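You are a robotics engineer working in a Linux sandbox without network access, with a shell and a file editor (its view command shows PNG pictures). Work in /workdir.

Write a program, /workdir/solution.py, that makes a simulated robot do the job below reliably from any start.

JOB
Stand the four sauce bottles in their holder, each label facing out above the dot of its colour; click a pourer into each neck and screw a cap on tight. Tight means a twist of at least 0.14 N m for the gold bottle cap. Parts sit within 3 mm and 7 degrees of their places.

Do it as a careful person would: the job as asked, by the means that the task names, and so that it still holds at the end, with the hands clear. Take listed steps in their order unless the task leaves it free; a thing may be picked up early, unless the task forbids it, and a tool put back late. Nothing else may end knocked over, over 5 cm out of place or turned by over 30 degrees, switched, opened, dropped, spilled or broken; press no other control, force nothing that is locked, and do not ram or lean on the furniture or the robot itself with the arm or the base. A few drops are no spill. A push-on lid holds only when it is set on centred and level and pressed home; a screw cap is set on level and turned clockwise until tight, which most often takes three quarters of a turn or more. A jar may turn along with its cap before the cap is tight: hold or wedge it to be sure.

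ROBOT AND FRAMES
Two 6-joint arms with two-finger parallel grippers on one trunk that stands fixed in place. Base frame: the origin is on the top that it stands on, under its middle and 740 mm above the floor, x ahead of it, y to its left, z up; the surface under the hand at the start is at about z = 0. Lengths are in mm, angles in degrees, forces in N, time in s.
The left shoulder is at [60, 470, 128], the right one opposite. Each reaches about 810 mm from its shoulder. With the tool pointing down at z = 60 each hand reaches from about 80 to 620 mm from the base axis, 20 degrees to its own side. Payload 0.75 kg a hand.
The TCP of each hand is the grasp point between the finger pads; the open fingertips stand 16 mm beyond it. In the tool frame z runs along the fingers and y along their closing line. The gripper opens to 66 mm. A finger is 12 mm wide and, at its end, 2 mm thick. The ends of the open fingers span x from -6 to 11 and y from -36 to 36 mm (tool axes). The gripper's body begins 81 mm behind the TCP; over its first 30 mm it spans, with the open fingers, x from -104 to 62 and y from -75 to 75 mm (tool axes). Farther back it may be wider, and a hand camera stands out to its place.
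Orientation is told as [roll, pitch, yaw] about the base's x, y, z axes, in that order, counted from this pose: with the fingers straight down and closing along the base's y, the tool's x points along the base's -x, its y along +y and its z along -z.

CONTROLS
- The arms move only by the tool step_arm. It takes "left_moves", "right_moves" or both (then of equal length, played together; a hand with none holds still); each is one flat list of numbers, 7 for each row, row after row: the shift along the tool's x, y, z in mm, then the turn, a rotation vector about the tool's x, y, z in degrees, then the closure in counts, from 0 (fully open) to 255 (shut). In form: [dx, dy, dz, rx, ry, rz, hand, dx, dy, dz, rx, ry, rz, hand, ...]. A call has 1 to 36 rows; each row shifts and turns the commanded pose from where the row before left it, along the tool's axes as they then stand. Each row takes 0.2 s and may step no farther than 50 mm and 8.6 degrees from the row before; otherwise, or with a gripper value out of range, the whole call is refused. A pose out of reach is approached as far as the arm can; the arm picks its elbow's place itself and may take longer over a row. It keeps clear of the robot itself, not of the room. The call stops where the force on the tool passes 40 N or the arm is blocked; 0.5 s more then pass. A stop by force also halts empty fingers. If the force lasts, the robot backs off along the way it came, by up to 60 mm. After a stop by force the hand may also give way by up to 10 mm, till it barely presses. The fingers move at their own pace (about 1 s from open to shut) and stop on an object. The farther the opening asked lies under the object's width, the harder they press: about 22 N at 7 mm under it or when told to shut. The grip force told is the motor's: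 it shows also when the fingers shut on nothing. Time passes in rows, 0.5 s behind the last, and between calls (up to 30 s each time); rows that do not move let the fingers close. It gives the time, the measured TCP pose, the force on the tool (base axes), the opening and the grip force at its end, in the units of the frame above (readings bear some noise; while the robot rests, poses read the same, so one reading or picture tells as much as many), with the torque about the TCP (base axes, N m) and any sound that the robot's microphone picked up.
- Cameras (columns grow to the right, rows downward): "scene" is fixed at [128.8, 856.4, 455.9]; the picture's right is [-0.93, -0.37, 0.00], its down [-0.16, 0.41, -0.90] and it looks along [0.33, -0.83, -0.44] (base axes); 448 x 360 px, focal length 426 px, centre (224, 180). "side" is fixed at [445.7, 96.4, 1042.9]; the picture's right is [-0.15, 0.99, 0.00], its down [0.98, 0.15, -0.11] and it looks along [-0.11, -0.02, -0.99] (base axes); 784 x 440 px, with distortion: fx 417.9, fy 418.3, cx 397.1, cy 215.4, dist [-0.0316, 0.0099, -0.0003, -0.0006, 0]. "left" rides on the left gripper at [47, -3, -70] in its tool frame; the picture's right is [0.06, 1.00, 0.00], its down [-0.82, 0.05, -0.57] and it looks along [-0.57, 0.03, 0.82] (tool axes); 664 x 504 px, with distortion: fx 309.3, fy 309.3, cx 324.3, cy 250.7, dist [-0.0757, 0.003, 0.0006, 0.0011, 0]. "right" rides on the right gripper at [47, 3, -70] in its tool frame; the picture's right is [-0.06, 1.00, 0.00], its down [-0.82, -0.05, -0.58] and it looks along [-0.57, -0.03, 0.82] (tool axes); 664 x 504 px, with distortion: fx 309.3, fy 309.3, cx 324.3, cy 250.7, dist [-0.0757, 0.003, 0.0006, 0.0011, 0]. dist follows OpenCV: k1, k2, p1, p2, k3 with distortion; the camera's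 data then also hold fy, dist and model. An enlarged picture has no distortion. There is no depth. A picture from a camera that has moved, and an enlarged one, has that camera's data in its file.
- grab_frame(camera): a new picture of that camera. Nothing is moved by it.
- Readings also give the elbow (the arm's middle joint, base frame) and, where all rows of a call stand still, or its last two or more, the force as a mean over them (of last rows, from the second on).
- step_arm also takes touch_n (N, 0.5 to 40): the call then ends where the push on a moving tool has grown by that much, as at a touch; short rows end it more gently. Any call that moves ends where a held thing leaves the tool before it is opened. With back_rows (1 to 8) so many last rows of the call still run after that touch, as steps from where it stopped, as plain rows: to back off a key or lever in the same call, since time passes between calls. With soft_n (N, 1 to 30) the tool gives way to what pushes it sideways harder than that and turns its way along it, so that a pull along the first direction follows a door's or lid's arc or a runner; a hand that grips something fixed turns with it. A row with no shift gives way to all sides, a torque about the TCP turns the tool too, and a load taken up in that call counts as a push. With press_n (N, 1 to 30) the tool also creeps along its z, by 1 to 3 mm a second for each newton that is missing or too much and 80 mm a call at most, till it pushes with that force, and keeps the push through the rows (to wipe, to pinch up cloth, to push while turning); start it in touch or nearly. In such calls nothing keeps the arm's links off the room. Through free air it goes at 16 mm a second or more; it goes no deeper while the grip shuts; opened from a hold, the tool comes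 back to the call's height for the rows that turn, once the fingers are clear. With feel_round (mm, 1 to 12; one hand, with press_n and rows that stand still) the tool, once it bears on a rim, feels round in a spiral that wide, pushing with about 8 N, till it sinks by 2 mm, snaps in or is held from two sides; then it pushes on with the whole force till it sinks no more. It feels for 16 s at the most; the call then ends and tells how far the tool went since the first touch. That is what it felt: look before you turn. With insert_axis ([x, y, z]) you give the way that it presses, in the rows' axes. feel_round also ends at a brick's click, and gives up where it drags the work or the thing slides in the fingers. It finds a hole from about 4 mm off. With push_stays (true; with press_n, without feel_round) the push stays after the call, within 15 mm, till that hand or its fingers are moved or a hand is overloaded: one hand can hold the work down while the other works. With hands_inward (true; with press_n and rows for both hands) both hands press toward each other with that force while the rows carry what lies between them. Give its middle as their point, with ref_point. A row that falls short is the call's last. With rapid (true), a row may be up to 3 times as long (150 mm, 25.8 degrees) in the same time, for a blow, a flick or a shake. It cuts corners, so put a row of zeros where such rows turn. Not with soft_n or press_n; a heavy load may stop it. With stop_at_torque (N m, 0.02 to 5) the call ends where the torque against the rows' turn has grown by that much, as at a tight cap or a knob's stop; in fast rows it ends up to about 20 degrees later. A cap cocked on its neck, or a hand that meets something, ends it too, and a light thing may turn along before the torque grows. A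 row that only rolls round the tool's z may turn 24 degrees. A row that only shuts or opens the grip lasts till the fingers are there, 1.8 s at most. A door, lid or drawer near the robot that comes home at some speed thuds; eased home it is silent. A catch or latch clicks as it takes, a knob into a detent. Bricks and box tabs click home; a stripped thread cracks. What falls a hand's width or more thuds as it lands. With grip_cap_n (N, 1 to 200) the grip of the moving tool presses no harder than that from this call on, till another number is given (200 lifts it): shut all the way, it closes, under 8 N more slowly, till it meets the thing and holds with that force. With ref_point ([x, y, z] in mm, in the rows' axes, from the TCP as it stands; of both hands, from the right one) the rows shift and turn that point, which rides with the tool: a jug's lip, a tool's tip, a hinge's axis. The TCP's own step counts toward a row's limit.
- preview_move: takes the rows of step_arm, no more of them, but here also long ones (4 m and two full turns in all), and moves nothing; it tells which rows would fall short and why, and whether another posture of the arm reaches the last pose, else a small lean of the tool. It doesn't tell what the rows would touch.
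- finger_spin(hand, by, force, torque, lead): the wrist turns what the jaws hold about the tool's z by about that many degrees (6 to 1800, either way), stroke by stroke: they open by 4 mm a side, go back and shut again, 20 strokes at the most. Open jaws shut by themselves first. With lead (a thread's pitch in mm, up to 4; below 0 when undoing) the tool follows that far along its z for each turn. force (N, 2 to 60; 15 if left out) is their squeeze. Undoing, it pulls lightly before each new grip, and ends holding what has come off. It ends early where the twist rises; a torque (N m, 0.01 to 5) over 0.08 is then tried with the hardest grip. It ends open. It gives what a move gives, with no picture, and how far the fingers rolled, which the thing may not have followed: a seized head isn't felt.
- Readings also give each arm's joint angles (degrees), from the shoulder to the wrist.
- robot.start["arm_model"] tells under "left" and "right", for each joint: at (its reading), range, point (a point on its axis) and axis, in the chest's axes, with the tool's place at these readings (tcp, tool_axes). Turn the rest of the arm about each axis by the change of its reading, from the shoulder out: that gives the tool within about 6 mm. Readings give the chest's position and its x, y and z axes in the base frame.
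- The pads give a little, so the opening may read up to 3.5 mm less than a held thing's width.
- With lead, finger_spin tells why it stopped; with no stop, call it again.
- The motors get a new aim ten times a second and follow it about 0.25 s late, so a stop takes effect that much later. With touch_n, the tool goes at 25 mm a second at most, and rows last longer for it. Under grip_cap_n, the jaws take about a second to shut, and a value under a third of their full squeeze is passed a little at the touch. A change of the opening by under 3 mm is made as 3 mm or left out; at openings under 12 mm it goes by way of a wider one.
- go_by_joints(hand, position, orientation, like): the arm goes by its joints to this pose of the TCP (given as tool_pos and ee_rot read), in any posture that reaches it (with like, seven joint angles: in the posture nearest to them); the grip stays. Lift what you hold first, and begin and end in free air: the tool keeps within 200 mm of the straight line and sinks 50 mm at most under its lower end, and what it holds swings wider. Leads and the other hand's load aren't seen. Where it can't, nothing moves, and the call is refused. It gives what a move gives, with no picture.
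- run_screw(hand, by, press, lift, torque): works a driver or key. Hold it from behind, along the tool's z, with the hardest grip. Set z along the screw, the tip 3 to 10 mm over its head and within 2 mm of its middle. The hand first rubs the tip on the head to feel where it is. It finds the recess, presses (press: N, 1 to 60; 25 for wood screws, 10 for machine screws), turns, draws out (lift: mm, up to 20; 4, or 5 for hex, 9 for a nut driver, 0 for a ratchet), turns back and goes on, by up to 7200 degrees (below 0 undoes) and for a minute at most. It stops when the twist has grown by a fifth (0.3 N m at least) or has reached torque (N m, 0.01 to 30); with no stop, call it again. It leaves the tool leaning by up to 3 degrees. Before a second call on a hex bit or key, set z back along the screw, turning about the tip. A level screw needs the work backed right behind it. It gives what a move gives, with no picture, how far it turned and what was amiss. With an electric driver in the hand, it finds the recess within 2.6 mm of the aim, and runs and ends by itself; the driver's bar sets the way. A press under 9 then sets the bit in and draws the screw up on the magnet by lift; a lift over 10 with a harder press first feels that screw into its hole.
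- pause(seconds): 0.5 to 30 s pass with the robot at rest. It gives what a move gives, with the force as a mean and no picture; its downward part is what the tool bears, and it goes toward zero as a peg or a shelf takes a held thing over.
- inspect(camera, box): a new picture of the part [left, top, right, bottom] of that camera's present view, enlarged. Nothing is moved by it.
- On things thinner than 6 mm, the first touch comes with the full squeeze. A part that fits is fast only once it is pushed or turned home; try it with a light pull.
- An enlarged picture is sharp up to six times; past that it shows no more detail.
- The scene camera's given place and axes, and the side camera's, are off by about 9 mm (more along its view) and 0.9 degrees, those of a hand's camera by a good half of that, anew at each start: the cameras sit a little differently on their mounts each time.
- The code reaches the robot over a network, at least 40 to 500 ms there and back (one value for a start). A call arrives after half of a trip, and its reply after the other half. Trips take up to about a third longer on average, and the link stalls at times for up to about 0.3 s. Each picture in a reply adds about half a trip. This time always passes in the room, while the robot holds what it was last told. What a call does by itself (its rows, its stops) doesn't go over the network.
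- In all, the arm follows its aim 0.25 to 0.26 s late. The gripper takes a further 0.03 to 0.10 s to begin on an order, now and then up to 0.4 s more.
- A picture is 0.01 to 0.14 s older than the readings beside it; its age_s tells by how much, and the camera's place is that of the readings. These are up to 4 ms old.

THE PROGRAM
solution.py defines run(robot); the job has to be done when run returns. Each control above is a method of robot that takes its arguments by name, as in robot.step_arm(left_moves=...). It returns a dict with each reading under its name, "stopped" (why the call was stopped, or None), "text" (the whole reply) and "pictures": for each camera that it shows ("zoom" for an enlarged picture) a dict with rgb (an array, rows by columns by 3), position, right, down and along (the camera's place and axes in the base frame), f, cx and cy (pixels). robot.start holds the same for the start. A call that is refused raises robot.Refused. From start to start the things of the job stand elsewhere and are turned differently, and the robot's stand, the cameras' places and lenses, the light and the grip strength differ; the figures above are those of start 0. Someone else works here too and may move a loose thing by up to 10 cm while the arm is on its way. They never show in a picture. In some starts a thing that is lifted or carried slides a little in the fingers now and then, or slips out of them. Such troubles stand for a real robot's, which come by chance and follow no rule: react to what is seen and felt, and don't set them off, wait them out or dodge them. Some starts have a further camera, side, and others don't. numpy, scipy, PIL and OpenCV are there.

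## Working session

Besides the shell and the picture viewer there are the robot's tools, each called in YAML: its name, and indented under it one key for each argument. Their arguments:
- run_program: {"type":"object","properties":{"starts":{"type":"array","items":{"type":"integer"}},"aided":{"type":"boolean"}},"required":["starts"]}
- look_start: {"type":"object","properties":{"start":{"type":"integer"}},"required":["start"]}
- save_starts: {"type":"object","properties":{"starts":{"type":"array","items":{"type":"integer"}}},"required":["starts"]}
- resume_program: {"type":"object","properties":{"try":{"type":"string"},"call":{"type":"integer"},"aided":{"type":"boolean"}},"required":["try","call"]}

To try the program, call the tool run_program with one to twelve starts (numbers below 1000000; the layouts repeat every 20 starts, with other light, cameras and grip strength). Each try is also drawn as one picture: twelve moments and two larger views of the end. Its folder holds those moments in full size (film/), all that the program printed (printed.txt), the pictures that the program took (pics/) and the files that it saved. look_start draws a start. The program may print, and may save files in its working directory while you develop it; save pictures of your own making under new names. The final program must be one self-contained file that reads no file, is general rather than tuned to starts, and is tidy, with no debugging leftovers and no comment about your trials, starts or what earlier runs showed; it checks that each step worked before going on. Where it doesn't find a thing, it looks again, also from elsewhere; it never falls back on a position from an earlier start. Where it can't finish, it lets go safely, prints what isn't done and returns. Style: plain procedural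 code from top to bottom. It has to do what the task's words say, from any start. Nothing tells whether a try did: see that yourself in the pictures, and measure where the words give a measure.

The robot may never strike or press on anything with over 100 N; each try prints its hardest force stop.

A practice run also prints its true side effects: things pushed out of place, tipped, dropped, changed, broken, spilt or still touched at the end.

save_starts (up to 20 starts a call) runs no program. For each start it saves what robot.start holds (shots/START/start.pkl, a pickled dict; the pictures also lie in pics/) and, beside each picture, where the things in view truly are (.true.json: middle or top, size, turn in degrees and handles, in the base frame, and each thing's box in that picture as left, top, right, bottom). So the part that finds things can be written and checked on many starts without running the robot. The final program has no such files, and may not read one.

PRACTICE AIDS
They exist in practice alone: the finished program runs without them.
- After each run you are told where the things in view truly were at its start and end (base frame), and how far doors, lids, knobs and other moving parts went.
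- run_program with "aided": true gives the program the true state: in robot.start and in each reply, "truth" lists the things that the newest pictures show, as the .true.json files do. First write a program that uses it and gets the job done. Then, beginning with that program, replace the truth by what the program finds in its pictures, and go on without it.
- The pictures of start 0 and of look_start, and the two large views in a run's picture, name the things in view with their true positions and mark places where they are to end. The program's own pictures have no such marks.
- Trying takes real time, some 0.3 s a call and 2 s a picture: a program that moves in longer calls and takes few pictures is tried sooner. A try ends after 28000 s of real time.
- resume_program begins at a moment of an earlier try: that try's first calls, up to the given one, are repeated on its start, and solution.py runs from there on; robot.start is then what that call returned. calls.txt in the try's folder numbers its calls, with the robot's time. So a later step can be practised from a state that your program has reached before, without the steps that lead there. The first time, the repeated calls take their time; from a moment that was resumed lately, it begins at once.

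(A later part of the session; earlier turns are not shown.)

```bash
cd /workdir && cat src/d1_fit.py src/d2_see.py
```

```text
# ---------------------------------------------------------------- close looks

def contour(half, power, count):
    """Points round a circle (power 2) or a rounded square, with their outward directions."""
    angles = (np.arange(count) + .5) * 2 * np.pi / count
    rays = np.column_stack([np.cos(angles), np.sin(angles), 0 * angles])
    points = rays * half / (abs(rays) ** power).sum(1, keepdims=True) ** (1 / power)
    return points, unit(np.sign(rays) * abs(rays) ** (power - 1))


def circle(radius, height, count, look, eye=UP, least=-2., most=2.):
    """A level circle, or the part of it whose outward direction faces an eye by between least and most."""
    points, out = contour(radius, 2, count)
    facing = out @ unit(eye * [1, 1, 0])
    keep = (facing > least) & (facing < most)
    return points[keep] + UP * height, np.cross(UP, out[keep]), look


def paler(inner, outer):
    return inner[..., 2] - outer[..., 2]


def deeper(inner, outer):
    return outer[..., 2] - inner[..., 2]


def yellower(inner, outer):
    return tints(outer)[1] - tints(inner)[1]


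def shinier(inner, outer):
    return np.maximum(inner[..., 0] - outer[..., 0], yellower(inner, outer) / 2)


def dimmer(inner, outer):
    return np.log(outer[..., 1] / inner[..., 1])


def unlike(inner, outer):
    ratio = np.log(inner / outer)
    return np.linalg.norm(ratio - .9 * ratio.mean(-1, keepdims=True), axis=-1) * 1.5


PALE, DEEP, YELLOW, SHINY, DIM, UNLIKE = ((contrast, is_anything, is_anything) for contrast
                                          in (paler, deeper, yellower, shinier, dimmer, unlike))


def neck_outline(eye):
    return [circle(12.85, 104, 40, PALE), circle(9.45, 103, 30, DEEP), circle(16.15, 89.8, 40, PALE, eye, .1)]


def pourer_outline(eye):
    return [circle(13, 10.6, 36, PALE), circle(3.3, 23, 20, DEEP)]


def cap_outline(eye):
    return [circle(15.7, 32, 48, SHINY), circle(16.2, 0, 40, YELLOW, eye, 20 / (1 + np.hypot(*eye[:2])))]


def held_neck_outline(eye):
    return neck_outline(eye) + [circle(16.15, 85.9, 40, PALE, eye, .4)]


def held_pourer_outline(eye):
    return [circle(13, 8.8, 56, UNLIKE, eye, .15), circle(3.38, 23, 28, DIM)]


def held_cap_outline(eye):
    return [circle(15.7, 31.7, 48, YELLOW, eye, most=-.2), circle(15.8, 31.7, 32, SHINY, eye, 0),
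            circle(16.3, 0, 48, YELLOW, eye, .3)]


OUTLINES = {'bottle': neck_outline, 'pourer': pourer_outline, 'cap': cap_outline}
HELD_OUTLINES = {'bottle': held_neck_outline, 'pourer': held_pourer_outline, 'cap': held_cap_outline}
# How well an outline has to match to prove a part, and to follow one that is known to be there.
CLEAR_MATCH = {'bottle': .3, 'pourer': .7, 'cap': .55}
LEAST_MATCH = {'bottle': .24, 'pourer': .4, 'cap': .42}


def shows(view, points):
    return np.isfinite(sample(view.rgb, project(view, np.atleast_2d(points))[None])).all()


def shrunk(view, p):
    """The view scaled down, if need be, to three pixels for a mm at p."""
    factor = 3 * np.linalg.norm(p - view.p) / view.f[0]
    if factor > .8:
        return view
    rgb = cv2.resize(view.rgb, None, fx=factor, fy=factor, interpolation=cv2.INTER_AREA)
    return Record(**{**vars(view), 'rgb': rgb, 'f': view.f * factor, 'centre': (view.centre + .5) * factor - .5})


def match(view, outline, places, R):
    """How well an outline lies on the view's edges at each of these places, from 0 to 1."""
    middle, scores = places.mean(0), []
    for points, tangents, (contrast, inside, outside) in outline(R.T @ (view.p - middle)):
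        if len(points):
            normal = edge_frames(view, middle + points @ R.T, tangents @ R.T)[2]
            pixels = project(view, places[:, None] + points @ R.T)
            inner, outer = sample(view.rgb, pixels - 1.5 * normal), sample(view.rgb, pixels + 1.5 * normal)
            scores.append(np.clip(contrast(inner, outer) / .25, -.5, 1) * inside(inner) * outside(outer))
    return np.nan_to_num(np.hstack(scores)).mean(1)


def seek_outline(view, outline, p, R, reach, spread):
    """Seek an outline within reach of a pose, along the pose's axes, and fit it there."""
    step = max(1., np.linalg.norm(view.p - p) / 260)
    places = p + np.array(list(product(*(np.arange(-(size // step), size // step + 1) * step for size in reach)))) @ R.T
    fit = fit_outline(view, outline, places[match(view, outline, places, R).argmax()], R, spread, (3, 2, 2))
    if fit:
        fit.score = match(view, outline, fit.p[None], fit.R)[0]
    return fit


def seek_part(view, kind, p, reach, rise=0.):
    """The fit of an upright part within reach of a place and within rise of its height, or None."""
    view = shrunk(view, p + UP * SHAPES[kind][-1][3])
    fit = seek_outline(view, OUTLINES[kind], p, np.eye(3), (reach, reach, rise * (rise > 3)), [3, 3, rise, 0, 0, 0])
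    return fit if fit and fit.score > LEAST_MATCH[kind] else None


def seek_held(view, kind, pivot, R, foot, reach):
    """The fit of a held part that may have slid by up to reach or swung about the closing line, or None.

    R has its z along the part and its y along the closing line; foot is told in these axes from the pivot.
    """
    def outline(eye):
        return [(foot + points, tangents, look) for points, tangents, look in HELD_OUTLINES[kind](eye - foot)]

    top = pivot + R @ (foot + UP * SHAPES[kind][-1][3])
    if unit(view.p - top) @ R[:, 2] < .25 or not shows(view, top):
        return None
    view = shrunk(view, top)
    best = seek_outline(view, outline, pivot, R, (4, 1, reach), [3, .7, 3, 0, .003, 0])
    least = max(best.score + .15 if best else 0, .55)
    for tilt in np.r_[-9:0, 1:10] * 4 * DEG if least < .78 else ():
        fit = seek_outline(view, outline, pivot, R @ about_y(tilt), (5, 0, reach), [3, .7, 3, 0, .03, 0])
        if fit and fit.score > least:
            best, least = fit, fit.score
    return best if best and best.score > .4 else None


def bottle_yaw(views, p):
    """The yaw of a bottle but for quarter turns: the direction that most edges round its neck take."""
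    x, y = stencil(64, .5)
    yaws, counts = np.arange(180) * .5 * DEG, np.zeros(180)
    for view in views:
        plan = np.log(sample(view.rgb, project(view, p + np.dstack([x, y, 72 + 0 * x]))))
        slope_x, slope_y = np.nan_to_num(np.gradient(cv2.GaussianBlur(plan, (0, 0), 1.2), axis=(0, 1)))
        eye, keep, angle = view.p - p, np.hypot(x, y) < 30, np.arctan2(slope_y, slope_x)
        for height, radius in ((88, 16.5), (96, 15), (104, 14)):
            scale = (eye[2] - 72) / (eye[2] - height)
            keep &= np.hypot(x - eye[0] * (1 - scale), y - eye[1] * (1 - scale)) > radius * scale
        level = abs(np.cos(angle - np.arctan2(y - eye[1], x - eye[0])[..., None])) > .12
        weight = np.minimum(np.hypot(slope_x, slope_y), .08) ** 2 * keep[..., None] * level
        counts += np.bincount(np.round(angle / yaws[1]).astype(int).ravel() % 180, weight.ravel(), 180)
    return yaws[(np.exp(20 * np.cos(4 * (yaws[:, None] - yaws))) @ counts).argmax()]


# ---------------------------------------------------------------- finding the parts

def spot_leaflet(views):
    """The leaflet tent, by the white front of its footprint."""
    plan, best = votes(views, 2, is_white) - votes(views, 2, is_table), (.6, None, None)
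    for yaw in np.arange(-45, 46, 1.5) * DEG:
        x, y = stencil(85, CELL, yaw)
        inner, outer = ((x > -rim) & (x < 100) & (abs(y) < LEAFLET_HALF + rim) for rim in (0, 18))
        score = stands_out(plan, inner & ((x < 18) | (abs(y) > LEAFLET_HALF - 18)), outer & ~inner)
        if score.max() > best[0]:
            best = score.max(), GRID.reshape(-1, 3)[score.argmax()], yaw
    return [] if best[1] is None else [make_thing('leaflet', *best[1:])]


def spot_walls(views):
    """Bounds for the hands: the table's far edge, and a little way beyond either side."""
    table = votes(views, 0, is_table) > .6
    return [make_thing('wall', heading(yaw) * (np.percentile((table * (GRID @ heading(yaw))).max(axis), 80) + beyond + 200), yaw)
            for yaw, axis, beyond in ((0, 0, 0), (np.pi / 2, 1, 80), (-np.pi / 2, 1, 80))]


def steepest(views, point):
    return sorted((view for view in views if shows(view, point)), key=lambda view: apart(view.p, point))[:3]


def confirm_part(views, kind, p):
    """The part that stands near p, if one of the steepest views shows its outline."""
    views = steepest(views, p + UP * SHAPES[kind][-1][3])
    fits = [fit for fit in (seek_part(view, kind, p, 15) for view in views) if fit and fit.score > CLEAR_MATCH[kind]]
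    if not fits:
        return None
    fit = max(fits, key=lambda fit: fit.score - apart(fit.view.p, p) / 1000)
    part = make_thing(kind, fit.p, bottle_yaw(views, fit.p) if kind == 'bottle' else 0.)
    part.score = fit.score
    return part


def likely_places(views):
    """The score, kind and place of whatever may be a part, the likeliest first.

    A part is where no view sees through to the table and many views show its colour.
    """
    def solid(*heights):
        return np.min([np.clip(1 - votes(views, height, is_table) / .5, 0, 1) for height in heights], 0)

    radius = np.hypot(*stencil(22, CELL))
    plans = [('bottle', solid(25, 50, 75), 17, 33, 45), ('bottle', solid(12, 32), 17, 54, 66),
             ('cap', np.minimum(votes(views, 12, is_gold), votes(views, 26, is_gold)) * solid(16), 13, 22, 30),
             ('pourer', votes(views, 11, is_white) * solid(11), 11, 17, 24)]
    places = []
    for kind, plan, core, near, far in plans:
        score = stands_out(plan, radius < core, (radius > near) & (radius < far))
        peaks = (score >= cv2.dilate(score, (radius < near).astype('u1'))) & (score > .2)
        places += [(value, kind, p) for value, p in zip(score[peaks], GRID[peaks])]
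    return sorted(places, key=lambda place: -place[0])


# ---------------------------------------------------------------- fallen parts

# What shows of each part, as round or square sections about its middle: half width, power, bottom, top.
BODIES = {'bottle': [(19, 6, -47, 24), (13, 2, 37, 52)], 'cap': [(16.3, 2, -16, 16)],
          'pourer': [(9.2, 2, -11.5, -2.5), (13, 2, -2.5, -.5), (5.9, 2, -.5, 11.5)]}
# The tilts in degrees at which each part can rest, with the height of its middle.
RESTS = {'bottle': {0: 52., 90: 21.5}, 'cap': {0: 16., 90: 16.3, 180: 16.},
         'pourer': {0: 11.5, 63: 12.5, 117: 11., 180: 11.5}}


def silhouette(kind, R, distance, cell):
    """The cells that a part covers, seen from this far along z."""
    mask = np.zeros((91, 91), 'u1')
    for half, power, low, high in BODIES[kind]:
        points = np.vstack([contour(half, power, 24)[0] + UP * height for height in (low, high)]) @ R.T
        flat = points[:, 1::-1] * distance / (distance - points[:, 2:]) / cell + 45
        cv2.fillConvexPoly(mask, cv2.convexHull((16 * flat).astype('i4')), 1, shift=4)
    return mask


def fit_silhouettes(view, kind, middle, reach, poses):
    """For each yaw and tilt, how well a part's silhouette stands out from the table, and where on the line of sight."""
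    cell, axes = SHAPES[kind][-1][3] / 50, swing(UP, unit(view.p - middle))
    x, y = stencil(45 + int(reach / cell), cell)
    grid = middle + np.dstack([x, y, 0 * x]) @ axes.T
    rgb = sample(view.rgb, project(view, grid))
    plan, scores, places = np.where(np.isfinite(rgb[..., 1]), ~is_table(rgb), .5), [], []
    for yaw, tilt in poses:
        inner = silhouette(kind, axes.T @ about_z(yaw) @ about_y(tilt * DEG), np.linalg.norm(view.p - middle), cell)
        score = stands_out(plan, inner > 0, cv2.dilate(inner, np.ones((11, 11), 'u1')) > 0)[45:-45, 45:-45]
        scores.append(score.max())
        places.append(grid[45:-45, 45:-45].reshape(-1, 3)[score.argmax()])
    return np.array(scores), np.array(places)


def shows_hole(view, kind, p):
    """How clearly a view shows the hole at the upper end of a pourer or cap that stands near p."""
    hole = circle(3.3, 23, 20, DIM) if kind == 'pourer' else circle(13.6, 32, 40, DIM)
    places = p * [1, 1, 0] + np.array(list(product(np.arange(-5, 6) / 2, np.arange(-5, 6) / 2, (0,))))
    return match(shrunk(view, p), lambda eye: [hole], places, np.eye(3)).max()


def ribbing(view, middle, yaw):
    """How ribbed the half of a lying cap is that points toward yaw."""
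    angles = np.linspace(-.9, .9, 70)[:, None, None]
    strip = 16.3 * (np.cos(angles) * UP + np.sin(angles) * heading(yaw + np.pi / 2)) + np.outer(range(6, 12), heading(yaw))
    shade = np.log(sample(view.rgb, project(view, middle + strip))[..., 1])
    return np.nan_to_num(abs(np.diff(shade.mean(1), 2)).mean())


def tell_rest(views, kind, p, step):
    """How well the best pose for a part near p fits these views, and its place, yaw (to step degrees) and tilt."""
    if not views:
        return 0., p, 0., 0
    middle, size = p + UP * min(RESTS[kind].values()), SHAPES[kind][-1][3]
    poses = [(yaw * DEG, tilt) for tilt in RESTS[kind] for yaw in range(0, 360 if tilt % 180 else 90, max(step, 23 * (tilt % 180 == 0)))]
    fits = [fit_silhouettes(view, kind, middle, 10 + size / 4, poses) for view in views]
    scores = np.mean([fit[0] for fit in fits], 0)
    yaw, tilt = poses[scores.argmax()]
    rays = [fit[1][scores.argmax()] - view.p for fit, view in zip(fits, views)]
    middles = [view.p + ray * (RESTS[kind][tilt] - view.p[2]) / ray[2] for ray, view in zip(rays, views)]
    if kind != 'bottle':
        if np.mean([shows_hole(view, kind, middle) for view, middle in zip(views, middles)]) > .5:
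            tilt = 180 if kind == 'cap' else 0
        elif tilt % 180 == 0:
            tilt = 0 if kind == 'cap' else 180
        elif kind == 'cap':
            yaw = max(yaw, yaw + np.pi, key=lambda yaw: sum(ribbing(*seen, yaw) for seen in zip(views, middles)))
    return scores.max(), np.mean(middles, 0) * [1, 1, 0], yaw, tilt


def examine(job, kind, p):
    """Look closely at a place from three sides; gives the part that stands or lies there, or None."""
    arm, yaws = min(job.arms, key=lambda arm: apart(arm.shoulder, p)), ALL_ROUND[np.argsort(abs(ALL_ROUND - np.pi))]
    views = [look_down(job, arm, p + UP * 20, 290, yaws, aside, slant, 1.3 * SHAPES[kind][-1][3])
             for aside, slant in ((-.7, 0), (0, .7), (.7, 0))]
    views = [view for view in views if view]
    score, p, yaw, tilt = tell_rest(views, kind, p, 6)
    if score < .45:
        return None
    if tilt == 0:
        return confirm_part(views, kind, p)
    part = make_thing('fallen ' + kind, p, yaw)
    part.upright, part.tilt, part.height, part.round = kind, tilt, RESTS[kind][tilt], tilt == 180
    return part


# ---------------------------------------------------------------- colours and labels

COLOURS = ('brown', 'red', 'yellow', 'blue')
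# Red and blue tint of each colour: for the sauce against the table, for the dot against the wood.
SAUCE_TINTS = np.array([[.45, -.05], [1.1, .15], [.35, -1.35], [.15, .5]])
DOT_TINTS = np.array([[.04, .16], [.7, .4], [-.05, -.8], [-.5, .9]])


def sharpness(job, eye, point, out, spare):
    """How well an upright face at this point shows from an eye, in pixels for each mm of its height."""
    return 309 * max((eye - point) @ out, 0) / np.sum((eye - point) ** 2) * in_sight(job, eye, point[None], spare)


def read_dots(job, views):
    """Turn the holder's yaw so that its dots are on its -y side, and give each slot its colour."""
    holder, R = job.holder, about_z(job.holder.yaw)
    patch = np.array(list(product((-3, 0, 3, -20, -17, 17, 20), (0,), (-2, 0, 2)))) @ R.T
    seen = np.full((2, 4, 3), np.nan)
    for (face, side), k in product(enumerate((-1, 1)), range(4)):
        dot = holder.p + R @ [-side * POCKETS[k], side * HOLDER_HALF[1], 16]

        def worth(eye):
            return sharpness(job, eye, dot, R[:, 1] * side, holder)

        def quality(view):
            return worth(view.p) * view.f[0] / 309 * shows(view, dot + patch)

        if max(map(quality, views)) < .2 and not (face and np.nanmax(abs(seen[0]), initial=0) > .5):
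            views = views + [view for view in [look_sideways(job, dot, 110, worth)] if view]
        view = max(views, key=quality)
        if quality(view) > .12:
            colours = np.log(sample(view.rgb, project(view, dot + patch)[None])[0])
            seen[face, k] = np.median(colours[:9], 0) - np.median(colours[9:], 0)
    face = np.nansum(np.linalg.norm(seen, axis=2) - .2, 1).argmax()
    dots = seen[face][:, ::2] - seen[face][:, 1:2]
    order = min(permutations(range(4)), key=lambda order: np.nansum((dots - DOT_TINTS[list(order)]) ** 2))
    holder.yaw += np.pi * face
    job.slots = [Record(x=x, colour=colour, parts={}, done=[]) for x, colour in zip(POCKETS, order)]


def bottle_faces(bottle):
    """The middle and the outward direction of each face, beginning with its -y side."""
    return [(bottle.p + out * 21.5 + UP * 53, out) for out in (heading(bottle.yaw + k * np.pi / 2) for k in (-1, 0, 1, 2))]


def weigh_faces(job, view, bottle):
    """Add to each face what this view tells for its bearing the label: lines of print, or none."""
    down, across = stencil(50, .5)
    for k, (middle, out) in enumerate(bottle_faces(bottle)):
        if sharpness(job, view.p, middle, out, bottle) > .2:
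            face = sample(view.rgb, project(view, middle - UP * down[..., None] + np.cross(UP, out) * across[..., None]))
            fine, coarse = (cv2.GaussianBlur(face[:, 32:69, 1].mean(1), (1, 0), 0, sigmaY=size).ravel() for size in (1.5, 4))
            bottle.faces[k] += np.nan_to_num(np.clip(np.log10(np.std((fine - coarse)[12:-8]) / .018), -.6, .6))


def sauce_tint(view, p):
    """The red and blue tint of the most colourful part of a bottle."""
    across = unit(np.cross(UP, view.p - p))
    points = p + np.array([across * side + UP * height for side, height in product(range(-14, 15, 2), range(20, 72, 2))])
    tint = np.column_stack(tints(sample(view.rgb, project(view, points)[None])[0]))
    strength = np.linalg.norm(tint, axis=1)
    return np.median(tint[strength >= np.nanpercentile(strength, 75)], 0)


def label_is_known(bottle):
    return np.diff(np.sort(bottle.faces))[-1] > .3


def read_label(job, bottle):
    """Look at a bottle from the side till it is clear which face bears the label, as far as it can be seen there.

    The bottle's yaw is then turned to put the label on its -y side.
    """
    eyes, misses = [], 0

    def worth(eye):
        shown = [sharpness(job, eye, middle, out, bottle) for (middle, out), weight
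                 in zip(bottle_faces(bottle), bottle.faces) if weight > bottle.faces.max() - .2]
        return sum(min(value, .5) for value in shown if value > .25) * all(apart(eye, old) > 70 for old in eyes)

    while not label_is_known(bottle) and len(eyes) < 5:
        view = look_sideways(job, bottle.p + UP * 55, 68, worth)
        if view is None:
            break
        eyes.append(view.p)
        fit = seek_part(view, 'bottle', bottle.p, 14)
        misses += fit is None
        if misses == 2:
            raise Lost('a bottle is not where it was')
        if fit:
            bottle.p, bottle.tint = fit.p, sauce_tint(view, fit.p)
            bottle.yaw += wrap(bottle_yaw([view], fit.p) - bottle.yaw, np.pi / 2)
            weigh_faces(job, view, bottle)
    face = bottle.faces.argmax()
    bottle.yaw, bottle.faces = bottle.yaw + face * np.pi / 2, np.roll(bottle.faces, -face)
```

```bash
cd /workdir && cat src/e_plan.py
```

```text
# ---------------------------------------------------------------- planning grips

# For each kind: the fingertips' height above its foot, its place along the tool's x, its width there,
# the opening to come down with, and how far above the grip the first and the last look are taken.
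HOLDS = {'bottle': Record(height=50, ahead=3., width=43, opening=57, far=110, near=62),
         'cap': Record(height=13, ahead=1., width=32, opening=52, far=110, near=32),
         'pourer': Record(height=14, ahead=2.5, width=12.5, opening=34, far=110, near=28),
         'fallen bottle': Record(height=15, ahead=3., width=43, opening=62, far=110, near=45),
         'fallen cap': Record(height=10.5, ahead=3., width=32, opening=54, far=110, near=35),
         'fallen pourer': Record(height=6.5, ahead=3., width=25, opening=44, far=110, near=30),
         'holder': Record(height=16, ahead=3., width=29.4, opening=46, far=130, near=40)}
LEANS = np.array(sorted(range(-49, 50, 7), key=abs)) * DEG
# The height of each part's foot when it is in its place.
SEATS = {'bottle': POCKET_FLOOR, 'pourer': 105., 'cap': 100.}
UPRIGHT_REACH = 550.


def make_grip(kind, lean=0., quarter=0, along=0.):
    """A way to hold a thing, told as the pose of its foot in the tool's axes."""
    hold, R = HOLDS[kind], downward(quarter * np.pi / 2, lean)
    return Record(p=[hold.ahead, 0, 11] - R.T @ [along, 0, hold.height * (1 + abs(np.sin(lean)) / 5) + 5], R=R.T)


def hand_pose(grip, p, yaw):
    """Where the tool is when the thing that it holds stands at p, turned by yaw."""
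    R = about_z(yaw) @ grip.R.T
    return p - R @ grip.p, R


def way_down(arm, grip, p, yaw, back=0.):
    """Readings from travelling height down to back short of a grip, or None if that is out of reach."""
    at, R = hand_pose(grip, p, yaw)
    if joints_for(arm, at, R) is None:
        return None
    end = at - R[:, 2] * back
    lowest = (end + np.vstack([hand_points(66), load_points(arm)]) @ R.T)[:, 2].min()
    return straight(arm, end + UP * max(TRAVEL_HEIGHT - lowest, 1), end, R, 28 * DEG)


def rate_grip(job, arm, kind, grip, p, yaw, spare):
    """What it costs to have the hand at this grip; infinite if it cannot be there."""
    at, R = hand_pose(grip, p, yaw)
    q, hold, floor = joints_for(arm, at, R), HOLDS[kind], (at + HAND_BODY @ R.T)[:, 2].min() - 10
    if q is None or floor < 1 or abs(q[5]) > JOINT_HIGH[5] - 8 * DEG or joints_for(arm, at + UP * 25, R) is None:
        return np.inf
    ways = way_down(arm, grip, p, yaw), way_down(arm, grip, p, yaw, hold.far)
    if ways[0] is None or ways[1] is None:
        return np.inf
    approach = subdivide([ways[1][-1], q], 3 * DEG)
    room = min(room_along(job, arm, [*ways[0], *approach], hold.opening, spare), room_along(job, arm, ways[1], 66, spare), floor)
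    limits = np.minimum(q - JOINT_LOW, JOINT_HIGH - q)[[0, 2, 4]].min()
    failures = sum(abs(q - old).max() < 20 * DEG for old in arm.failed)
    return np.inf if room < 1 else 60 / min(room, 30) + abs(q[5]) / 2 + 6 / (1 + limits / DEG) + 2 * failures


def best_yaw(job, arm, kind, grip, p, spare):
    return min((rate_grip(job, arm, kind, grip, p, yaw, spare), yaw) for yaw in ALL_ROUND)


def ways_to_pick(job, arm, thing, lean):
    """The ways for an arm to take a thing with this lean, the cheapest first."""
    if apart(thing.p, arm.shoulder) > 610 + WRIST_TO_TCP * abs(np.sin(lean)):
        return []
    quarters, yaws = ([0], ALL_ROUND) if thing.round else (range(0, 4, 1 if thing.kind == 'bottle' else 2), [thing.yaw])
    ways = [Record(arm=arm, thing=thing, grip=make_grip(thing.kind, lean, quarter), yaw=yaw)
            for quarter, yaw in product(quarters, yaws)]
    for way in ways:
        way.cost = rate_grip(job, arm, thing.kind, way.grip, thing.p, way.yaw, [thing])
    return sorted((way for way in ways if way.cost < np.inf), key=lambda way: way.cost)


def slack(arm, points):
    """How far places lie inside the part of the table over which the arm can point straight down."""
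    x, y = np.moveaxis((points - arm.shoulder - arm.foot_error)[..., :2], -1, 0)
    distance, waist = np.hypot(x, y), abs(np.arctan2(y, x) - arm.joint_errors[0])
    return np.min([UPRIGHT_REACH - distance, (JOINT_HIGH[0] - waist) * distance, distance - 190], 0)


def slot_place(job, slot, kind):
    return job.holder.p + heading(job.holder.yaw) * slot.x + UP * SEATS[kind]


def arms_for(job, slot):
    """The arms that can work at a slot, leaving out one that is at full stretch if the other is not."""
    slacks = np.array([slack(arm, slot_place(job, slot, 'cap')) for arm in job.arms])
    return [arm for arm, own in zip(job.arms, slacks) if own >= min(slacks.max(), 20)]


def plan_direct(job, thing, slot):
    """The cheapest way to take a part from straight above and bring it to a slot, or None."""
    ways = [way for arm in arms_for(job, slot) for way in ways_to_pick(job, arm, thing, 0.)]
    if thing.kind == 'bottle':
        for way in ways:
            way.cost += rate_grip(job, way.arm, 'bottle', way.grip, slot_place(job, slot, 'bottle'), job.holder.yaw, [thing]) / 3
    return min((way for way in ways if way.cost < np.inf), key=lambda way: way.cost, default=None)


def free_spots(job, thing, takers):
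    """Clear places on the table for a thing, in reach of one of the takers, and how far from ideal each is."""
    spots = GRID[::5, ::5].reshape(-1, 3)
    gaps = np.min([gap_to(other, spots + UP * 10) for other in job.things if other is not thing], 0)
    slacks = np.max([slack(taker, spots) for taker in takers], 0)
    keep = (gaps > 42) & (slacks > 0) & (spots[:, 0] > 130) & (spots[:, 0] < 500) & (abs(spots[:, 1]) < 420)
    return spots[keep], (2 * np.maximum(75 - gaps, 0) + np.maximum(25 - slacks, 0))[keep]


def plan_spot(job, arm, thing, grip, spots, flaws):
    """The best of these spots to set a thing down on with this grip, and its yaw there; or None."""
    distances = np.linalg.norm((spots - arm.shoulder)[:, :2], axis=1)
    span = 580 + WRIST_TO_TCP * np.hypot(*grip.R[2, :2])
    flaws = flaws + np.maximum(distances - span + 60, 0) + np.linalg.norm(spots - thing.p, axis=1) / 10
    order = [k for k in np.argsort(flaws) if distances[k] < span and abs(bearing(spots[k] - arm.shoulder)) < 72 * DEG]
    for k in order[:60:4]:
        cost, yaw = best_yaw(job, arm, thing.kind, grip, spots[k], [thing])
        if cost < 9:
            return spots[k], yaw
    return None


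def plan_relay(job, thing, takers):
    """A way to take a thing, and a spot and yaw to set it down at for one of the takers."""
    spots, flaws = free_spots(job, thing, takers)
    elsewhere = np.linalg.norm(spots - thing.p, axis=1) > 35
    ways = [(way.cost + 7 * abs(lean), way) for lean, arm in product(LEANS, job.arms)
            for way in ways_to_pick(job, arm, thing, lean)[:1]]
    for _, way in sorted(ways, key=lambda item: item[0]):
        found = plan_spot(job, way.arm, thing, way.grip, spots[elsewhere], flaws[elsewhere])
        if found:
            return way, *found
    return None


def swung(grip, thing):
    """The grip on a fallen part, told for when it is swung so far toward upright that it settles nearer to it."""
    angle = min(thing.tilt, 90 if thing.upright == 'bottle' else 70) * DEG
    shape, rest = SHAPES[thing.upright], thing.tilt * DEG - angle
    R, height = grip.R @ about_y(angle), shape[-1][3] / 2 * abs(np.cos(rest)) + shape[0][0] * np.sin(rest)
    return Record(p=grip.p + grip.R[:, 2] * thing.height - R[:, 2] * height, R=R)


def plan_raising(job, thing):
    """A way to take a fallen part, and the grip, spot and yaw to put it down with; or None.

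    Where no hand can swing it up as it lies, it is first laid where one can.
    """
    spots, flaws = free_spots(job, thing, job.arms)
    ways = sorted((way for lean, arm in product(LEANS, job.arms) for way in ways_to_pick(job, arm, thing, lean)[:2]),
                  key=lambda way: way.cost)
    for way in ways:
        grip = swung(way.grip, thing)
        found = grip.R[2, 2] < -.64 and plan_spot(job, way.arm, thing, grip, spots, flaws)
        if found:
            return way, grip, *found
    leaning = make_grip(thing.kind, 42 * DEG)
    for k, yaw in product(np.argsort(flaws + np.linalg.norm(spots - thing.p, axis=1) / 10)[:200:8], ALL_ROUND):
        if min(rate_grip(job, taker, thing.kind, leaning, spots[k], yaw, [thing]) for taker in job.arms) < 12:
            for way in ways[:4]:
                if rate_grip(job, way.arm, thing.kind, way.grip, spots[k], yaw, [thing]) < 9:
                    return way, way.grip, spots[k], yaw
    return None


def plan_holder(job):
    """Where the holder should stand so that a hand can turn over each slot, as near as may be to where it is.

    Gives the holder at a few points of its way there, or nothing if it may stay.
    """
    holder = job.holder
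    moves = np.array(list(product(np.arange(-140, 141, 5), np.arange(-140, 141, 5), np.arange(-45, 46, 3) * DEG)))
    along = np.column_stack([np.cos(holder.yaw + moves[:, 2]), np.sin(holder.yaw + moves[:, 2]), 0 * moves[:, 2]])
    slots = (holder.p + moves * [1, 1, 0])[:, None] + along[:, None] * np.array(POCKETS)[:, None]
    fixed = [thing for thing in job.things if thing.kind in ('post', 'leaflet')]
    slacks = np.min([np.max([slack(arm, slots) for arm in job.arms], 0)]
                    + [gap_to(thing, slots.reshape(-1, 3) + UP * height).reshape(-1, 4) - need
                       for thing in fixed for height, need in ((20, 35), (215, 100))], (0, 2))
    size = np.hypot(np.hypot(*moves.T[:2]) / 45, moves[:, 2] / (27 * DEG))
    if slacks[size.argmin()] > 7:
        return []
    costs = size + 2 * np.maximum(size - 1, 0) + np.maximum(22 - slacks, 0) / 15 + 100 * (slacks < 12)
    best = (np.inf,)
    for k in np.argsort(costs)[:400]:
        way = [make_thing('holder', holder.p + moves[k] * [share, share, 0], holder.yaw + moves[k, 2] * share)
               for share in (.2, .4, .6, .8, 1)]
        best = min(best, (costs[k] + .4 * len(in_the_way(job, way)), k, way))
    return best[2]


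def in_the_way(job, way):
    """The loose parts that the holder would brush on its way."""
    return [thing for thing in job.things if thing.kind in SEATS
            and room_for(thing.p[None] + 10 * UP, way) < SHAPES[thing.kind][0][0] * 1.3 + 4
            and room_for(thing.p[None] + 10 * UP, way) < gap_to(job.holder, thing.p[None] + 10 * UP)[0] - 1]


def plan_holder_grip(job, goal):
    """A way to take the holder by a wall between two pockets and carry it to its goal, or None."""
    ways = []
    for arm, lean, quarter, along in product(job.arms, LEANS[:7], (1, 3), (0, -74, 74)):
        grip = make_grip('holder', lean, quarter, along)
        cost = sum(rate_grip(job, arm, 'holder', grip, at.p, at.yaw, [job.holder]) for at in (job.holder, goal))
        rolls = [inverse(arm, *hand_pose(grip, at.p, at.yaw))[5] for at in (job.holder, goal)]
        if cost < np.inf and abs(rolls[0] - rolls[1]) < np.pi:
            ways.append(Record(arm=arm, thing=job.holder, grip=grip, yaw=job.holder.yaw, cost=cost + abs(lean) * 20 + abs(along) / 30))
    return min(ways, key=lambda way: way.cost, default=None)
```

```bash
cd /workdir && cat src/f_job.py
```

```text
# ---------------------------------------------------------------- keeping track

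def on_holder(job, thing):
    return thing.kind in SEATS and gap_to(job.holder, np.r_[thing.p[:2], 0][None])[0] < 0


def loose_parts(job, kind):
    fitted = [slot.parts[kind] for slot in job.slots if kind in slot.parts]
    return [thing for thing in job.things if thing.kind == kind and not any(thing is other for other in fitted)]


def shift_holder(job, p, yaw):
    """Give the holder a new pose; what stands in it goes along."""
    holder, carried = job.holder, [arm.load for arm in job.arms]
    for thing in job.things:
        if on_holder(job, thing) and not any(thing is other for other in carried):
            thing.p, thing.yaw = p + about_z(yaw - holder.yaw) @ (thing.p - holder.p), thing.yaw + yaw - holder.yaw
    holder.p, holder.yaw = p, yaw


def locate(job, view, thing, reach, rise=0.):
    """Correct a thing's pose from a view."""
    if thing is job.holder:
        fit = fit_outline(view, holder_outline, thing.p * [1, 1, 0], about_z(thing.yaw),
                          [reach, reach, 2, .005, .005, .05], (12, 8, 5, 3, 2, 2))
        if fit and fit.count > 35:
            unseen = fit.R[:, 0] * (np.sum(abs(fit.points[:, 1]) < POCKET_HALF - 1) < 8)
            return shift_holder(job, fit.p - unseen * (unseen @ (fit.p - thing.p)),
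                                thing.yaw + wrap(bearing(fit.R[:, 0]) - thing.yaw))
    elif thing.kind not in SEATS:
        scores, places = fit_silhouettes(view, thing.upright, thing.p + UP * thing.height, reach, [(thing.yaw, thing.tilt)])
        if scores[0] > .3:
            thing.p = places[0] - UP * thing.height
            return None
    else:
        fit = seek_part(view, thing.kind, thing.p, reach, rise)
        if fit:
            thing.p = fit.p
            if thing.kind == 'bottle' and not on_holder(job, thing):
                turned = wrap(bottle_yaw([view], fit.p) - thing.yaw, np.pi / 2)
                thing.yaw += turned
                if abs(turned) > 12 * DEG and label_is_known(thing):
                    thing.faces, thing.tint = np.zeros(4), None
                    raise Trouble('a bottle has been turned')
            return None
    raise Lost(f'a {thing.kind} is not where it was')


def locate_neighbours(job, view, thing):
    for other in job.things:
        if other.kind in SEATS and other is not thing and not on_holder(job, other) and apart(other.p, thing.p) < 140:
            fit = seek_part(view, other.kind, other.p, 10)
            if fit and fit.score > .7:
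                other.p = fit.p


def lacks(job, kind):
    return sum(thing.kind in (kind, 'fallen ' + kind) for thing in job.things) < len(POCKETS)


def add_parts(job, views, known):
    """List the parts that these views show; whatever is not plainly one of the known ones is examined closely."""
    def wanted(kind, p):
        return lacks(job, kind) and room_for(p[None] + 5 * UP, job.things) > SHAPES[kind][0][0] / 2

    places = likely_places(views)
    for value, kind, p in places:
        part = wanted(kind, p) and confirm_part(views, kind, p)
        if part and part.score * value > .3 and wanted(kind, part.p):
            twins = [old for old in known if old.kind == kind and apart(old.p, part.p) < 8]
            if twins and kind == 'bottle' and abs(wrap(part.yaw - twins[0].yaw, np.pi / 2)) < 8 * DEG:
                part.yaw, part.faces, part.tint = twins[0].yaw, twins[0].faces, twins[0].tint
            if twins or not job.slots:
                job.things.append(part)
    looks = 0
    for _, kind, p in places:
        if wanted(kind, p) and looks < 8:
            part, looks = examine(job, kind, p), looks + 1
            if part and wanted(kind, part.p):
                job.things.append(part)


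def take_stock(job, views):
    """List the loose parts anew from pictures of the whole table; looks again from elsewhere if some are missing."""
    loose = [thing for kind in SEATS for thing in loose_parts(job, kind) + loose_parts(job, 'fallen ' + kind)
             if not (on_holder(job, thing) and confirm_part(views, kind, thing.p))]
    job.things = [thing for thing in job.things if not any(thing is other for other in loose)]
    known = [thing for thing in loose if thing is not job.handled]
    add_parts(job, views, known)
    if any(lacks(job, kind) for kind in SEATS):
        add_parts(job, [hide_fingers(view) for view in scan(job, .4)], known)


def look_over(job):
    """Find the holder and the loose parts again."""
    views = [hide_fingers(view) for view in scan(job)]
    fits = spot_holder(views, .04, 60)
    if fits:
        turned = np.median([wrap(bearing(fit.R[:, 0]) - job.holder.yaw, np.pi) for fit in fits])
        shift_holder(job, np.median([fit.p for fit in fits], 0) * [1, 1, 0], job.holder.yaw + turned)
    take_stock(job, views)


# ---------------------------------------------------------------- taking and leaving

PAD = np.array([3., 0., 11.])


def holds(arm):
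    return abs(arm.width - arm.held_width) < 4.5


def load_pose(arm):
    p, R = tool_pose(arm)
    return p + R @ arm.grip.p, bearing((R @ arm.grip.R)[:, 0])


def load_tilt(arm):
    return np.arccos(min((tool_pose(arm)[1] @ arm.grip.R)[2, 2], 1))


def measure_load(arm, view):
    """Correct the pose of the held part in the hand from a view; tells whether it was seen."""
    kind, grip, (p, R) = arm.load.kind, arm.grip, tool_pose(arm)
    if not holds(arm):
        raise Lost(f'a {kind} has slipped out of the fingers')
    own = about_y(np.arctan2(grip.R[0, 2], grip.R[2, 2]))
    foot = own.T @ (grip.p - PAD)
    fit = kind in SEATS and seek_held(view, kind, p + R @ PAD, R @ own, foot, 5 if kind == 'pourer' else 14)
    if fit:
        arm.grip = Record(p=R.T @ (fit.p + fit.R @ foot - p), R=R.T @ fit.R @ own.T @ grip.R)
    return bool(fit)


def close_in(job, arm, thing, grip, yaw):
    """From just above a thing, put the fingers round it and shut them."""
    at, R = hand_pose(grip, thing.p, yaw)
    move_to(arm, at, R)
    trim(arm, PAD, at + R @ PAD, 1.2, 1.5 if thing.kind == 'pourer' else 3)
    set_opening(arm, 0)
    arm.held_width = HOLDS[thing.kind].width
    if not holds(arm):
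        raise Lost(f'the fingers missed a {thing.kind}')
    p, actual = tool_pose(arm)
    swung, shift = about_y(turn_vector(actual.T @ R)[1]), actual.T @ (at + R @ PAD - p) - PAD
    arm.grip = Record(p=PAD + shift * [1, 0, 1] + swung @ (grip.p - PAD), R=swung @ grip.R)


def pick_up(job, way):
    arm, thing, hold = way.arm, way.thing, HOLDS[way.thing.kind]

    def yaw():
        return way.yaw if thing.round else thing.yaw

    job.handled = thing
    make_way(job, arm)
    arm.opening = 66.
    travel(job, arm, way_down(arm, way.grip, thing.p, yaw(), hold.far))
    view = hide_fingers(snap(arm))
    locate(job, view, thing, 18)
    locate_neighbours(job, view, thing)
    if rate_grip(job, arm, thing.kind, way.grip, thing.p, yaw(), [thing]) == np.inf:
        raise Trouble(f'there is no room for the hand at a {thing.kind}')
    at, R = hand_pose(way.grip, thing.p, yaw())
    arm.opening = hold.opening
    move_to(arm, at - R[:, 2] * hold.near, R, FAST / 2)
    locate(job, hide_fingers(snap(arm), arm.width), thing, 6, 2.5)
    close_in(job, arm, thing, way.grip, yaw())
    arm.load = thing


def carry_to(job, arm, p, yaw, height):
    """Bring the held thing to this height above a place."""
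    path = way_down(arm, arm.grip, p + UP * height, yaw) or way_down(arm, arm.grip, p, yaw, height)
    if path is None:
        raise Trouble(f'a place is out of the {arm.name} arm\'s reach')
    travel(job, arm, path)


def lower_to(arm, p, yaw, free=True):
    move_to(arm, *hand_pose(arm.grip, p, yaw), free=free)


def let_go(arm, opening):
    """Open the fingers and draw back a little, so that the hand does not sink as its push is released."""
    if arm.load is not None:
        arm.load.p, arm.load.yaw = load_pose(arm)
    arm.load, arm.opening = None, opening
    step(arm, [[0, 0, back, 0, 0, 0] for back in (-6 if arm.command is None else -4, 0, 0, 0, 0, -16, -16)])
    arm.command = None


def set_down(job, arm, spot, yaw):
    thing = arm.load
    carry_to(job, arm, spot, yaw, 35)
    measure_load(arm, snap(arm))
    lower_to(arm, spot + 12 * UP, yaw)
    lower_to(arm, spot - UP, yaw, free=False)
    let_go(arm, HOLDS[thing.kind].opening)
    thing.p[2] = 0
    rise(job, arm)
    if not label_is_known(thing):
        thing.tint = None


def relay(job, things, takers):
    """Set the first of these things that can be fetched down where one of its takers can grip it from straight above."""
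    for thing, arms in zip(things, takers):
        plan = plan_relay(job, thing, arms)
        if plan:
            pick_up(job, plan[0])
            return set_down(job, plan[0].arm, *plan[1:])
    raise Lost(f'no way was found to fetch a {things[0].kind}')


def raise_part(job, way, grip, spot, yaw):
    """Put a fallen part down anew; how it then rests has to be seen."""
    job.lost = True
    pick_up(job, way)
    arm = way.arm
    change = arm.grip.R @ way.grip.R.T
    arm.grip = Record(p=arm.grip.p + change @ (grip.p - way.grip.p), R=change @ grip.R)
    set_down(job, arm, spot, yaw)


def bring_holder_in_reach(job):
    """Move the holder, if need be, to where a hand can turn over each slot."""
    stations = plan_holder(job)
    if not stations:
        return
    goal, job.things = stations[-1], job.things + stations
    try:
        for thing in in_the_way(job, stations):
            relay(job, [thing], [job.arms])
    finally:
        job.things = job.things[:-len(stations)]
    way = plan_holder_grip(job, goal)
    if way is None:
        raise Trouble('no way was found to move the holder')
    pick_up(job, way)
    arm = way.arm
    for station in [job.holder] + stations:
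        move_to(arm, *hand_pose(arm.grip, station.p + 6 * UP, station.yaw), free=False)
    lower_to(arm, goal.p - UP, goal.yaw, free=False)
    let_go(arm, HOLDS['holder'].opening)
    rise(job, arm)
    locate(job, hide_fingers(snap(arm), arm.width), job.holder, 10)
    if min(slack(arms_for(job, slot)[0], slot_place(job, slot, 'cap')) for slot in job.slots) < 3:
        raise Trouble('the holder is still out of reach')


# ---------------------------------------------------------------- the three steps

def sight_pocket(job, arm, slot):
    """Carry a bottle to beside its pocket, where it does not hide the holder, and see where the pocket is."""
    seat, yaw = slot_place(job, slot, 'bottle'), job.holder.yaw

    def room(p):
        path = way_down(arm, arm.grip, p, yaw, 140)
        return min(slack(arm, p), room_along(job, arm, path, arm.width)) if path else -np.inf

    across = hand_pose(arm.grip, seat, yaw)[1][:, 1]
    carry_to(job, arm, max(seat + 75 * across, seat - 75 * across, key=room), yaw, 140)
    view = snap(arm)
    measure_load(arm, view)
    locate(job, view, job.holder, 10)
    return slot_place(job, slot, 'bottle')


def stands_over(arm, seat):
    """How high the held part stands over its seat; infinite if it is askew or cannot be seen."""
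    upright = measure_load(arm, snap(arm)) and load_tilt(arm) < 8 * DEG
    return load_pose(arm)[0][2] - seat[2] if upright else np.inf


def sink_bottle(job, arm, seat):
    """Lower a bottle into its pocket, feeling round for it if it stays on the rim; tells whether it went in."""
    carry_to(job, arm, seat, job.holder.yaw, 80)
    lower_to(arm, seat + 36 * UP, job.holder.yaw)
    measure_load(arm, snap(arm))
    trim(arm, arm.grip.p, seat + 34 * UP, 1, 5)
    lower_to(arm, seat - 2 * UP, job.holder.yaw, free=False)
    height = stands_over(arm, seat)
    if 6 < height < np.inf:
        step(arm, np.zeros((10, 6)), press_n=12, feel_round=4)
        height = stands_over(arm, seat)
    return height < 6


def stand_bottle(job, way, slot):
    arm, bottle = way.arm, way.thing
    pick_up(job, way)
    if not sink_bottle(job, arm, sight_pocket(job, arm, slot)):
        raise Lost('a bottle does not go into its pocket')
    seat = slot_place(job, slot, 'bottle')
    let_go(arm, 54)
    rise(job, arm)
    bottle.p = seat
    locate(job, hide_fingers(snap(arm), arm.width), bottle, 6)
    bottle.faces = np.array([.25, 0, 0, 0])
    read_label(job, bottle)
    if abs(wrap(bottle.yaw - job.holder.yaw)) > 40 * DEG:
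        raise Trouble('a label does not face out')
    bottle.p, bottle.yaw = seat, job.holder.yaw
    slot.parts['bottle'] = bottle


def unwound_yaw(arm, p):
    """The hand's yaw over a place at which the wrist has its longest clockwise turn ahead."""
    return inverse(arm, np.r_[p[:2], 150], downward(0))[5] - arm.joint_errors[5] + 160 * DEG


def hold_over(job, arm, base, height):
    """Centre the held part this high above its seat on another part; gives the seat and the yaw."""
    yaw = unwound_yaw(arm, base.p)
    rise_to_seat = UP * (SEATS[arm.load.kind] - SEATS[base.kind])
    carry_to(job, arm, base.p + rise_to_seat - 24 * heading(yaw), yaw, 50)
    view = snap(arm)
    measure_load(arm, view)
    locate(job, view, base, 14, 2)
    seat = base.p + rise_to_seat
    lower_to(arm, seat + 42 * UP, yaw)
    lower_to(arm, seat + height * UP, yaw)
    measure_load(arm, snap(arm))
    trim(arm, arm.grip.p, seat + height * UP, .7, 2.5)
    return seat, yaw


def press_pourer(job, arm, bottle):
    """Press the held pourer into a neck; tells whether it clicked or is seen to be home."""
    seat, _ = hold_over(job, arm, bottle, 14)
    for force in (20, 28):
        if 'snap' in str(step(arm, np.zeros((10, 6)), press_n=force, feel_round=3).get('heard')):
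            return True
    return stands_over(arm, seat) < 1.5


def click_pourer(job, way, slot):
    arm, pourer, bottle = way.arm, way.thing, slot.parts['bottle']
    pick_up(job, way)
    if not any(press_pourer(job, arm, bottle) for _ in range(2)):
        raise Trouble('a pourer does not click home')
    let_go(arm, 40)
    find_command(arm)
    locate(job, hide_fingers(snap(arm), arm.width), pourer, 8, 8)
    if pourer.p[2] > bottle.p[2] + SEATS['pourer'] - SEATS['bottle'] + 4:
        raise Trouble('a pourer is not home')
    slot.parts['pourer'] = pourer


def roll(arm, angle, rate, lead=0., **options):
    """Turn the hand about its own axis, rate at most in a row, going lead along it for each turn."""
    count = int(np.clip(np.ceil(abs(angle) / rate), 1, 36))
    reply = step(arm, [[0, 0, lead * angle / count / (2 * np.pi), 0, 0, angle / count / DEG]] * count, **options)
    arm.command = None
    return reply


def twist(arm):
    """One clockwise stroke with a cap in the fingers; tells whether the cap then stands a firm twist."""
    reply = roll(arm, 152 * DEG - arm.q[5], 9 * DEG, 3, stop_at_torque=.25)
    torques = [reply[arm.name + '_ft_torque'][2]]
    if reply['stopped'] or torques[0] > .17:
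        while len(torques) < 4 and max(torques) < .3:
            torques.append(step(arm, [[0, 0, 0, 0, 0, 2]] * 2 + [[0] * 6] * 2)[arm.name + '_ft_torque'][2])
        roll(arm, -3 * DEG, 3 * DEG)
    return max(torques) > .21


def regrip_cap(job, arm, cap, wrist):
    """Let go of a cap, turn the wrist to this reading above it and see where the cap is."""
    cap.p = load_pose(arm)[0]
    let_go(arm, 48)
    roll(arm, wrist - arm.q[5], 23 * DEG)
    find_command(arm)
    locate(job, hide_fingers(snap(arm), arm.width), cap, 5, 9)


def grip_cap(job, arm, cap):
    close_in(job, arm, cap, make_grip('cap'), bearing(tool_pose(arm)[1][:, 0]))


def set_cap_on(job, way, slot):
    arm = way.arm
    pick_up(job, way)
    seat, yaw = hold_over(job, arm, slot.parts['pourer'], 20)
    lower_to(arm, seat + 7 * UP, yaw, free=False)
    slot.parts['cap'], arm.load = way.thing, None
    screw_tight(job, arm, slot)


def resume_cap(job, slot):
    """Take hold again of a cap that sits on its neck, and screw it on."""
    cap = slot.parts['cap']
    arm = max(job.arms, key=lambda arm: slack(arm, cap.p))
    make_way(job, arm)
    arm.opening = 48
    travel(job, arm, way_down(arm, make_grip('cap'), cap.p, unwound_yaw(arm, cap.p), 40))
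    locate(job, hide_fingers(snap(arm), arm.width), cap, 10, 9)
    grip_cap(job, arm, cap)
    screw_tight(job, arm, slot)


def screw_tight(job, arm, slot):
    cap, home = slot.parts['cap'], slot.parts['pourer'].p[2] + SEATS['cap'] - SEATS['pourer']
    for _ in range(9):
        tight = twist(arm)
        regrip_cap(job, arm, cap, -160 * DEG)
        if tight and cap.p[2] < home + 4:
            return
        if tight:
            roll(arm, 150 * DEG - arm.q[5], 23 * DEG)
            find_command(arm)
            grip_cap(job, arm, cap)
            roll(arm, -160 * DEG - arm.q[5], 12 * DEG, 3)
            regrip_cap(job, arm, cap, -160 * DEG)
        grip_cap(job, arm, cap)
    raise Trouble('a cap does not come tight')


# ---------------------------------------------------------------- the job

STEPS = {'bottle': stand_bottle, 'pourer': click_pourer, 'cap': set_cap_on}
# How many troubles are borne, and how many things are moved at most, for each kind of part.
PATIENCE, MOST_ROUNDS = 8, 36


def pair_up(job, kind, slots):
    """Which loose part may go to which of these slots."""
    parts = loose_parts(job, kind)
    if kind != 'bottle':
        return list(product(parts, slots))
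    for bottle in parts:
        if bottle.tint is None:
            read_label(job, bottle)
    parts = [bottle for bottle in parts if bottle.tint is not None]
    return min((list(zip(parts, order)) for order in permutations(slots, len(parts))), default=[],
               key=lambda pairs: sum(np.linalg.norm(bottle.tint - SAUCE_TINTS[slot.colour]) for bottle, slot in pairs))


def advance(job, kind, slots):
    """Fit a part of this kind at one of these slots, or bring one nearer."""
    for slot in slots:
        if kind in slot.parts:
            resume_cap(job, slot)
            return slot.done.append(kind)
    for thing in job.things:
        plan = thing.kind.startswith('fallen') and plan_raising(job, thing)
        if plan:
            return raise_part(job, *plan)
    pairs = pair_up(job, kind, slots)
    if not pairs:
        raise Lost(f'no {kind} was found')
    options = [(plan_direct(job, part, slot), slot) for part, slot in pairs if kind != 'bottle' or label_is_known(part)]
    options = [(way, slot) for way, slot in options if way]
    if not options:
        pairs.sort(key=lambda pair: min(apart(pair[0].p, arm.shoulder) for arm in arms_for(job, pair[1])))
        return relay(job, [part for part, _ in pairs], [arms_for(job, slot) for _, slot in pairs])
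    way, slot = min(options, key=lambda option: option[0].cost + apart(option[0].thing.p, option[0].arm.shoulder) / 80)
    STEPS[kind](job, way, slot)
    return slot.done.append(kind)


def free_hands(job):
    """Set down what a hand still holds, and lift both hands clear."""
    for arm in job.arms:
        if arm.load is not None and arm.load is not job.holder and holds(arm):
            found = plan_spot(job, arm, arm.load, arm.grip, *free_spots(job, arm.load, [arm]))
            if found:
                set_down(job, arm, *found)
        if arm.opening == 0:
            let_go(arm, min(arm.width + 16, 66))
        rise(job, arm)


def persist(job, action, *arguments):
    """Do an action; after a trouble get ready to try again. Tells whether it went well."""
    try:
        if job.unsettled:
            free_hands(job)
        if job.lost:
            look_over(job)
        job.unsettled = job.lost = False
        action(job, *arguments)
        return True
    except (Trouble, job.refused) as trouble:
        job.troubles.append(str(trouble))
        for arm in job.arms:
            arm.failed.append(arm.q)
        dropped = any(arm.load is not None and not holds(arm) for arm in job.arms)
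        job.unsettled, job.lost = True, job.lost or dropped or isinstance(trouble, Lost)
        return False


def get_bearings(job):
    views = [hide_fingers(view) for view in survey(job)]
    job.things += spot_leaflet(views[:12]) + spot_walls(views[:12])
    take_stock(job, views[:12])
    read_dots(job, views)


def park_both(job):
    for arm in job.arms:
        arm.opening = 66.
        park(job, arm)


def run(robot):
    arms = [make_arm(robot, 'left', 1), make_arm(robot, 'right', -1)]
    body = [make_thing('post', (0, 0, 0))] + [make_thing('shoulder', arm.shoulder * [1, 1, 0]) for arm in arms]
    job = Record(arms=arms, things=body, slots=[], troubles=[], handled=None, unsettled=False, lost=False,
                 refused=robot.Refused)
    for action in (get_bearings, bring_holder_in_reach):
        any(persist(job, action) for _ in range(3))
    for level, kind in enumerate(STEPS):
        limit = len(job.troubles) + PATIENCE
        for _ in range(MOST_ROUNDS):
            slots = [slot for slot in job.slots if len(slot.done) == level]
            if slots and len(job.troubles) < limit:
                persist(job, advance, kind, slots)
    job.lost = False
    any(persist(job, park_both) for _ in range(3))
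    undone = [f'the {kind} at the {COLOURS[slot.colour]} dot' for slot in job.slots for kind in STEPS if kind not in slot.done]
    if undone or not job.slots:
        print('Not done:', ', '.join(undone) or 'everything', '- troubles:', '; '.join(job.troubles) or 'none')
    else:
        print('Done: four bottles stand in the holder, with pourers clicked in and caps tight.')
```

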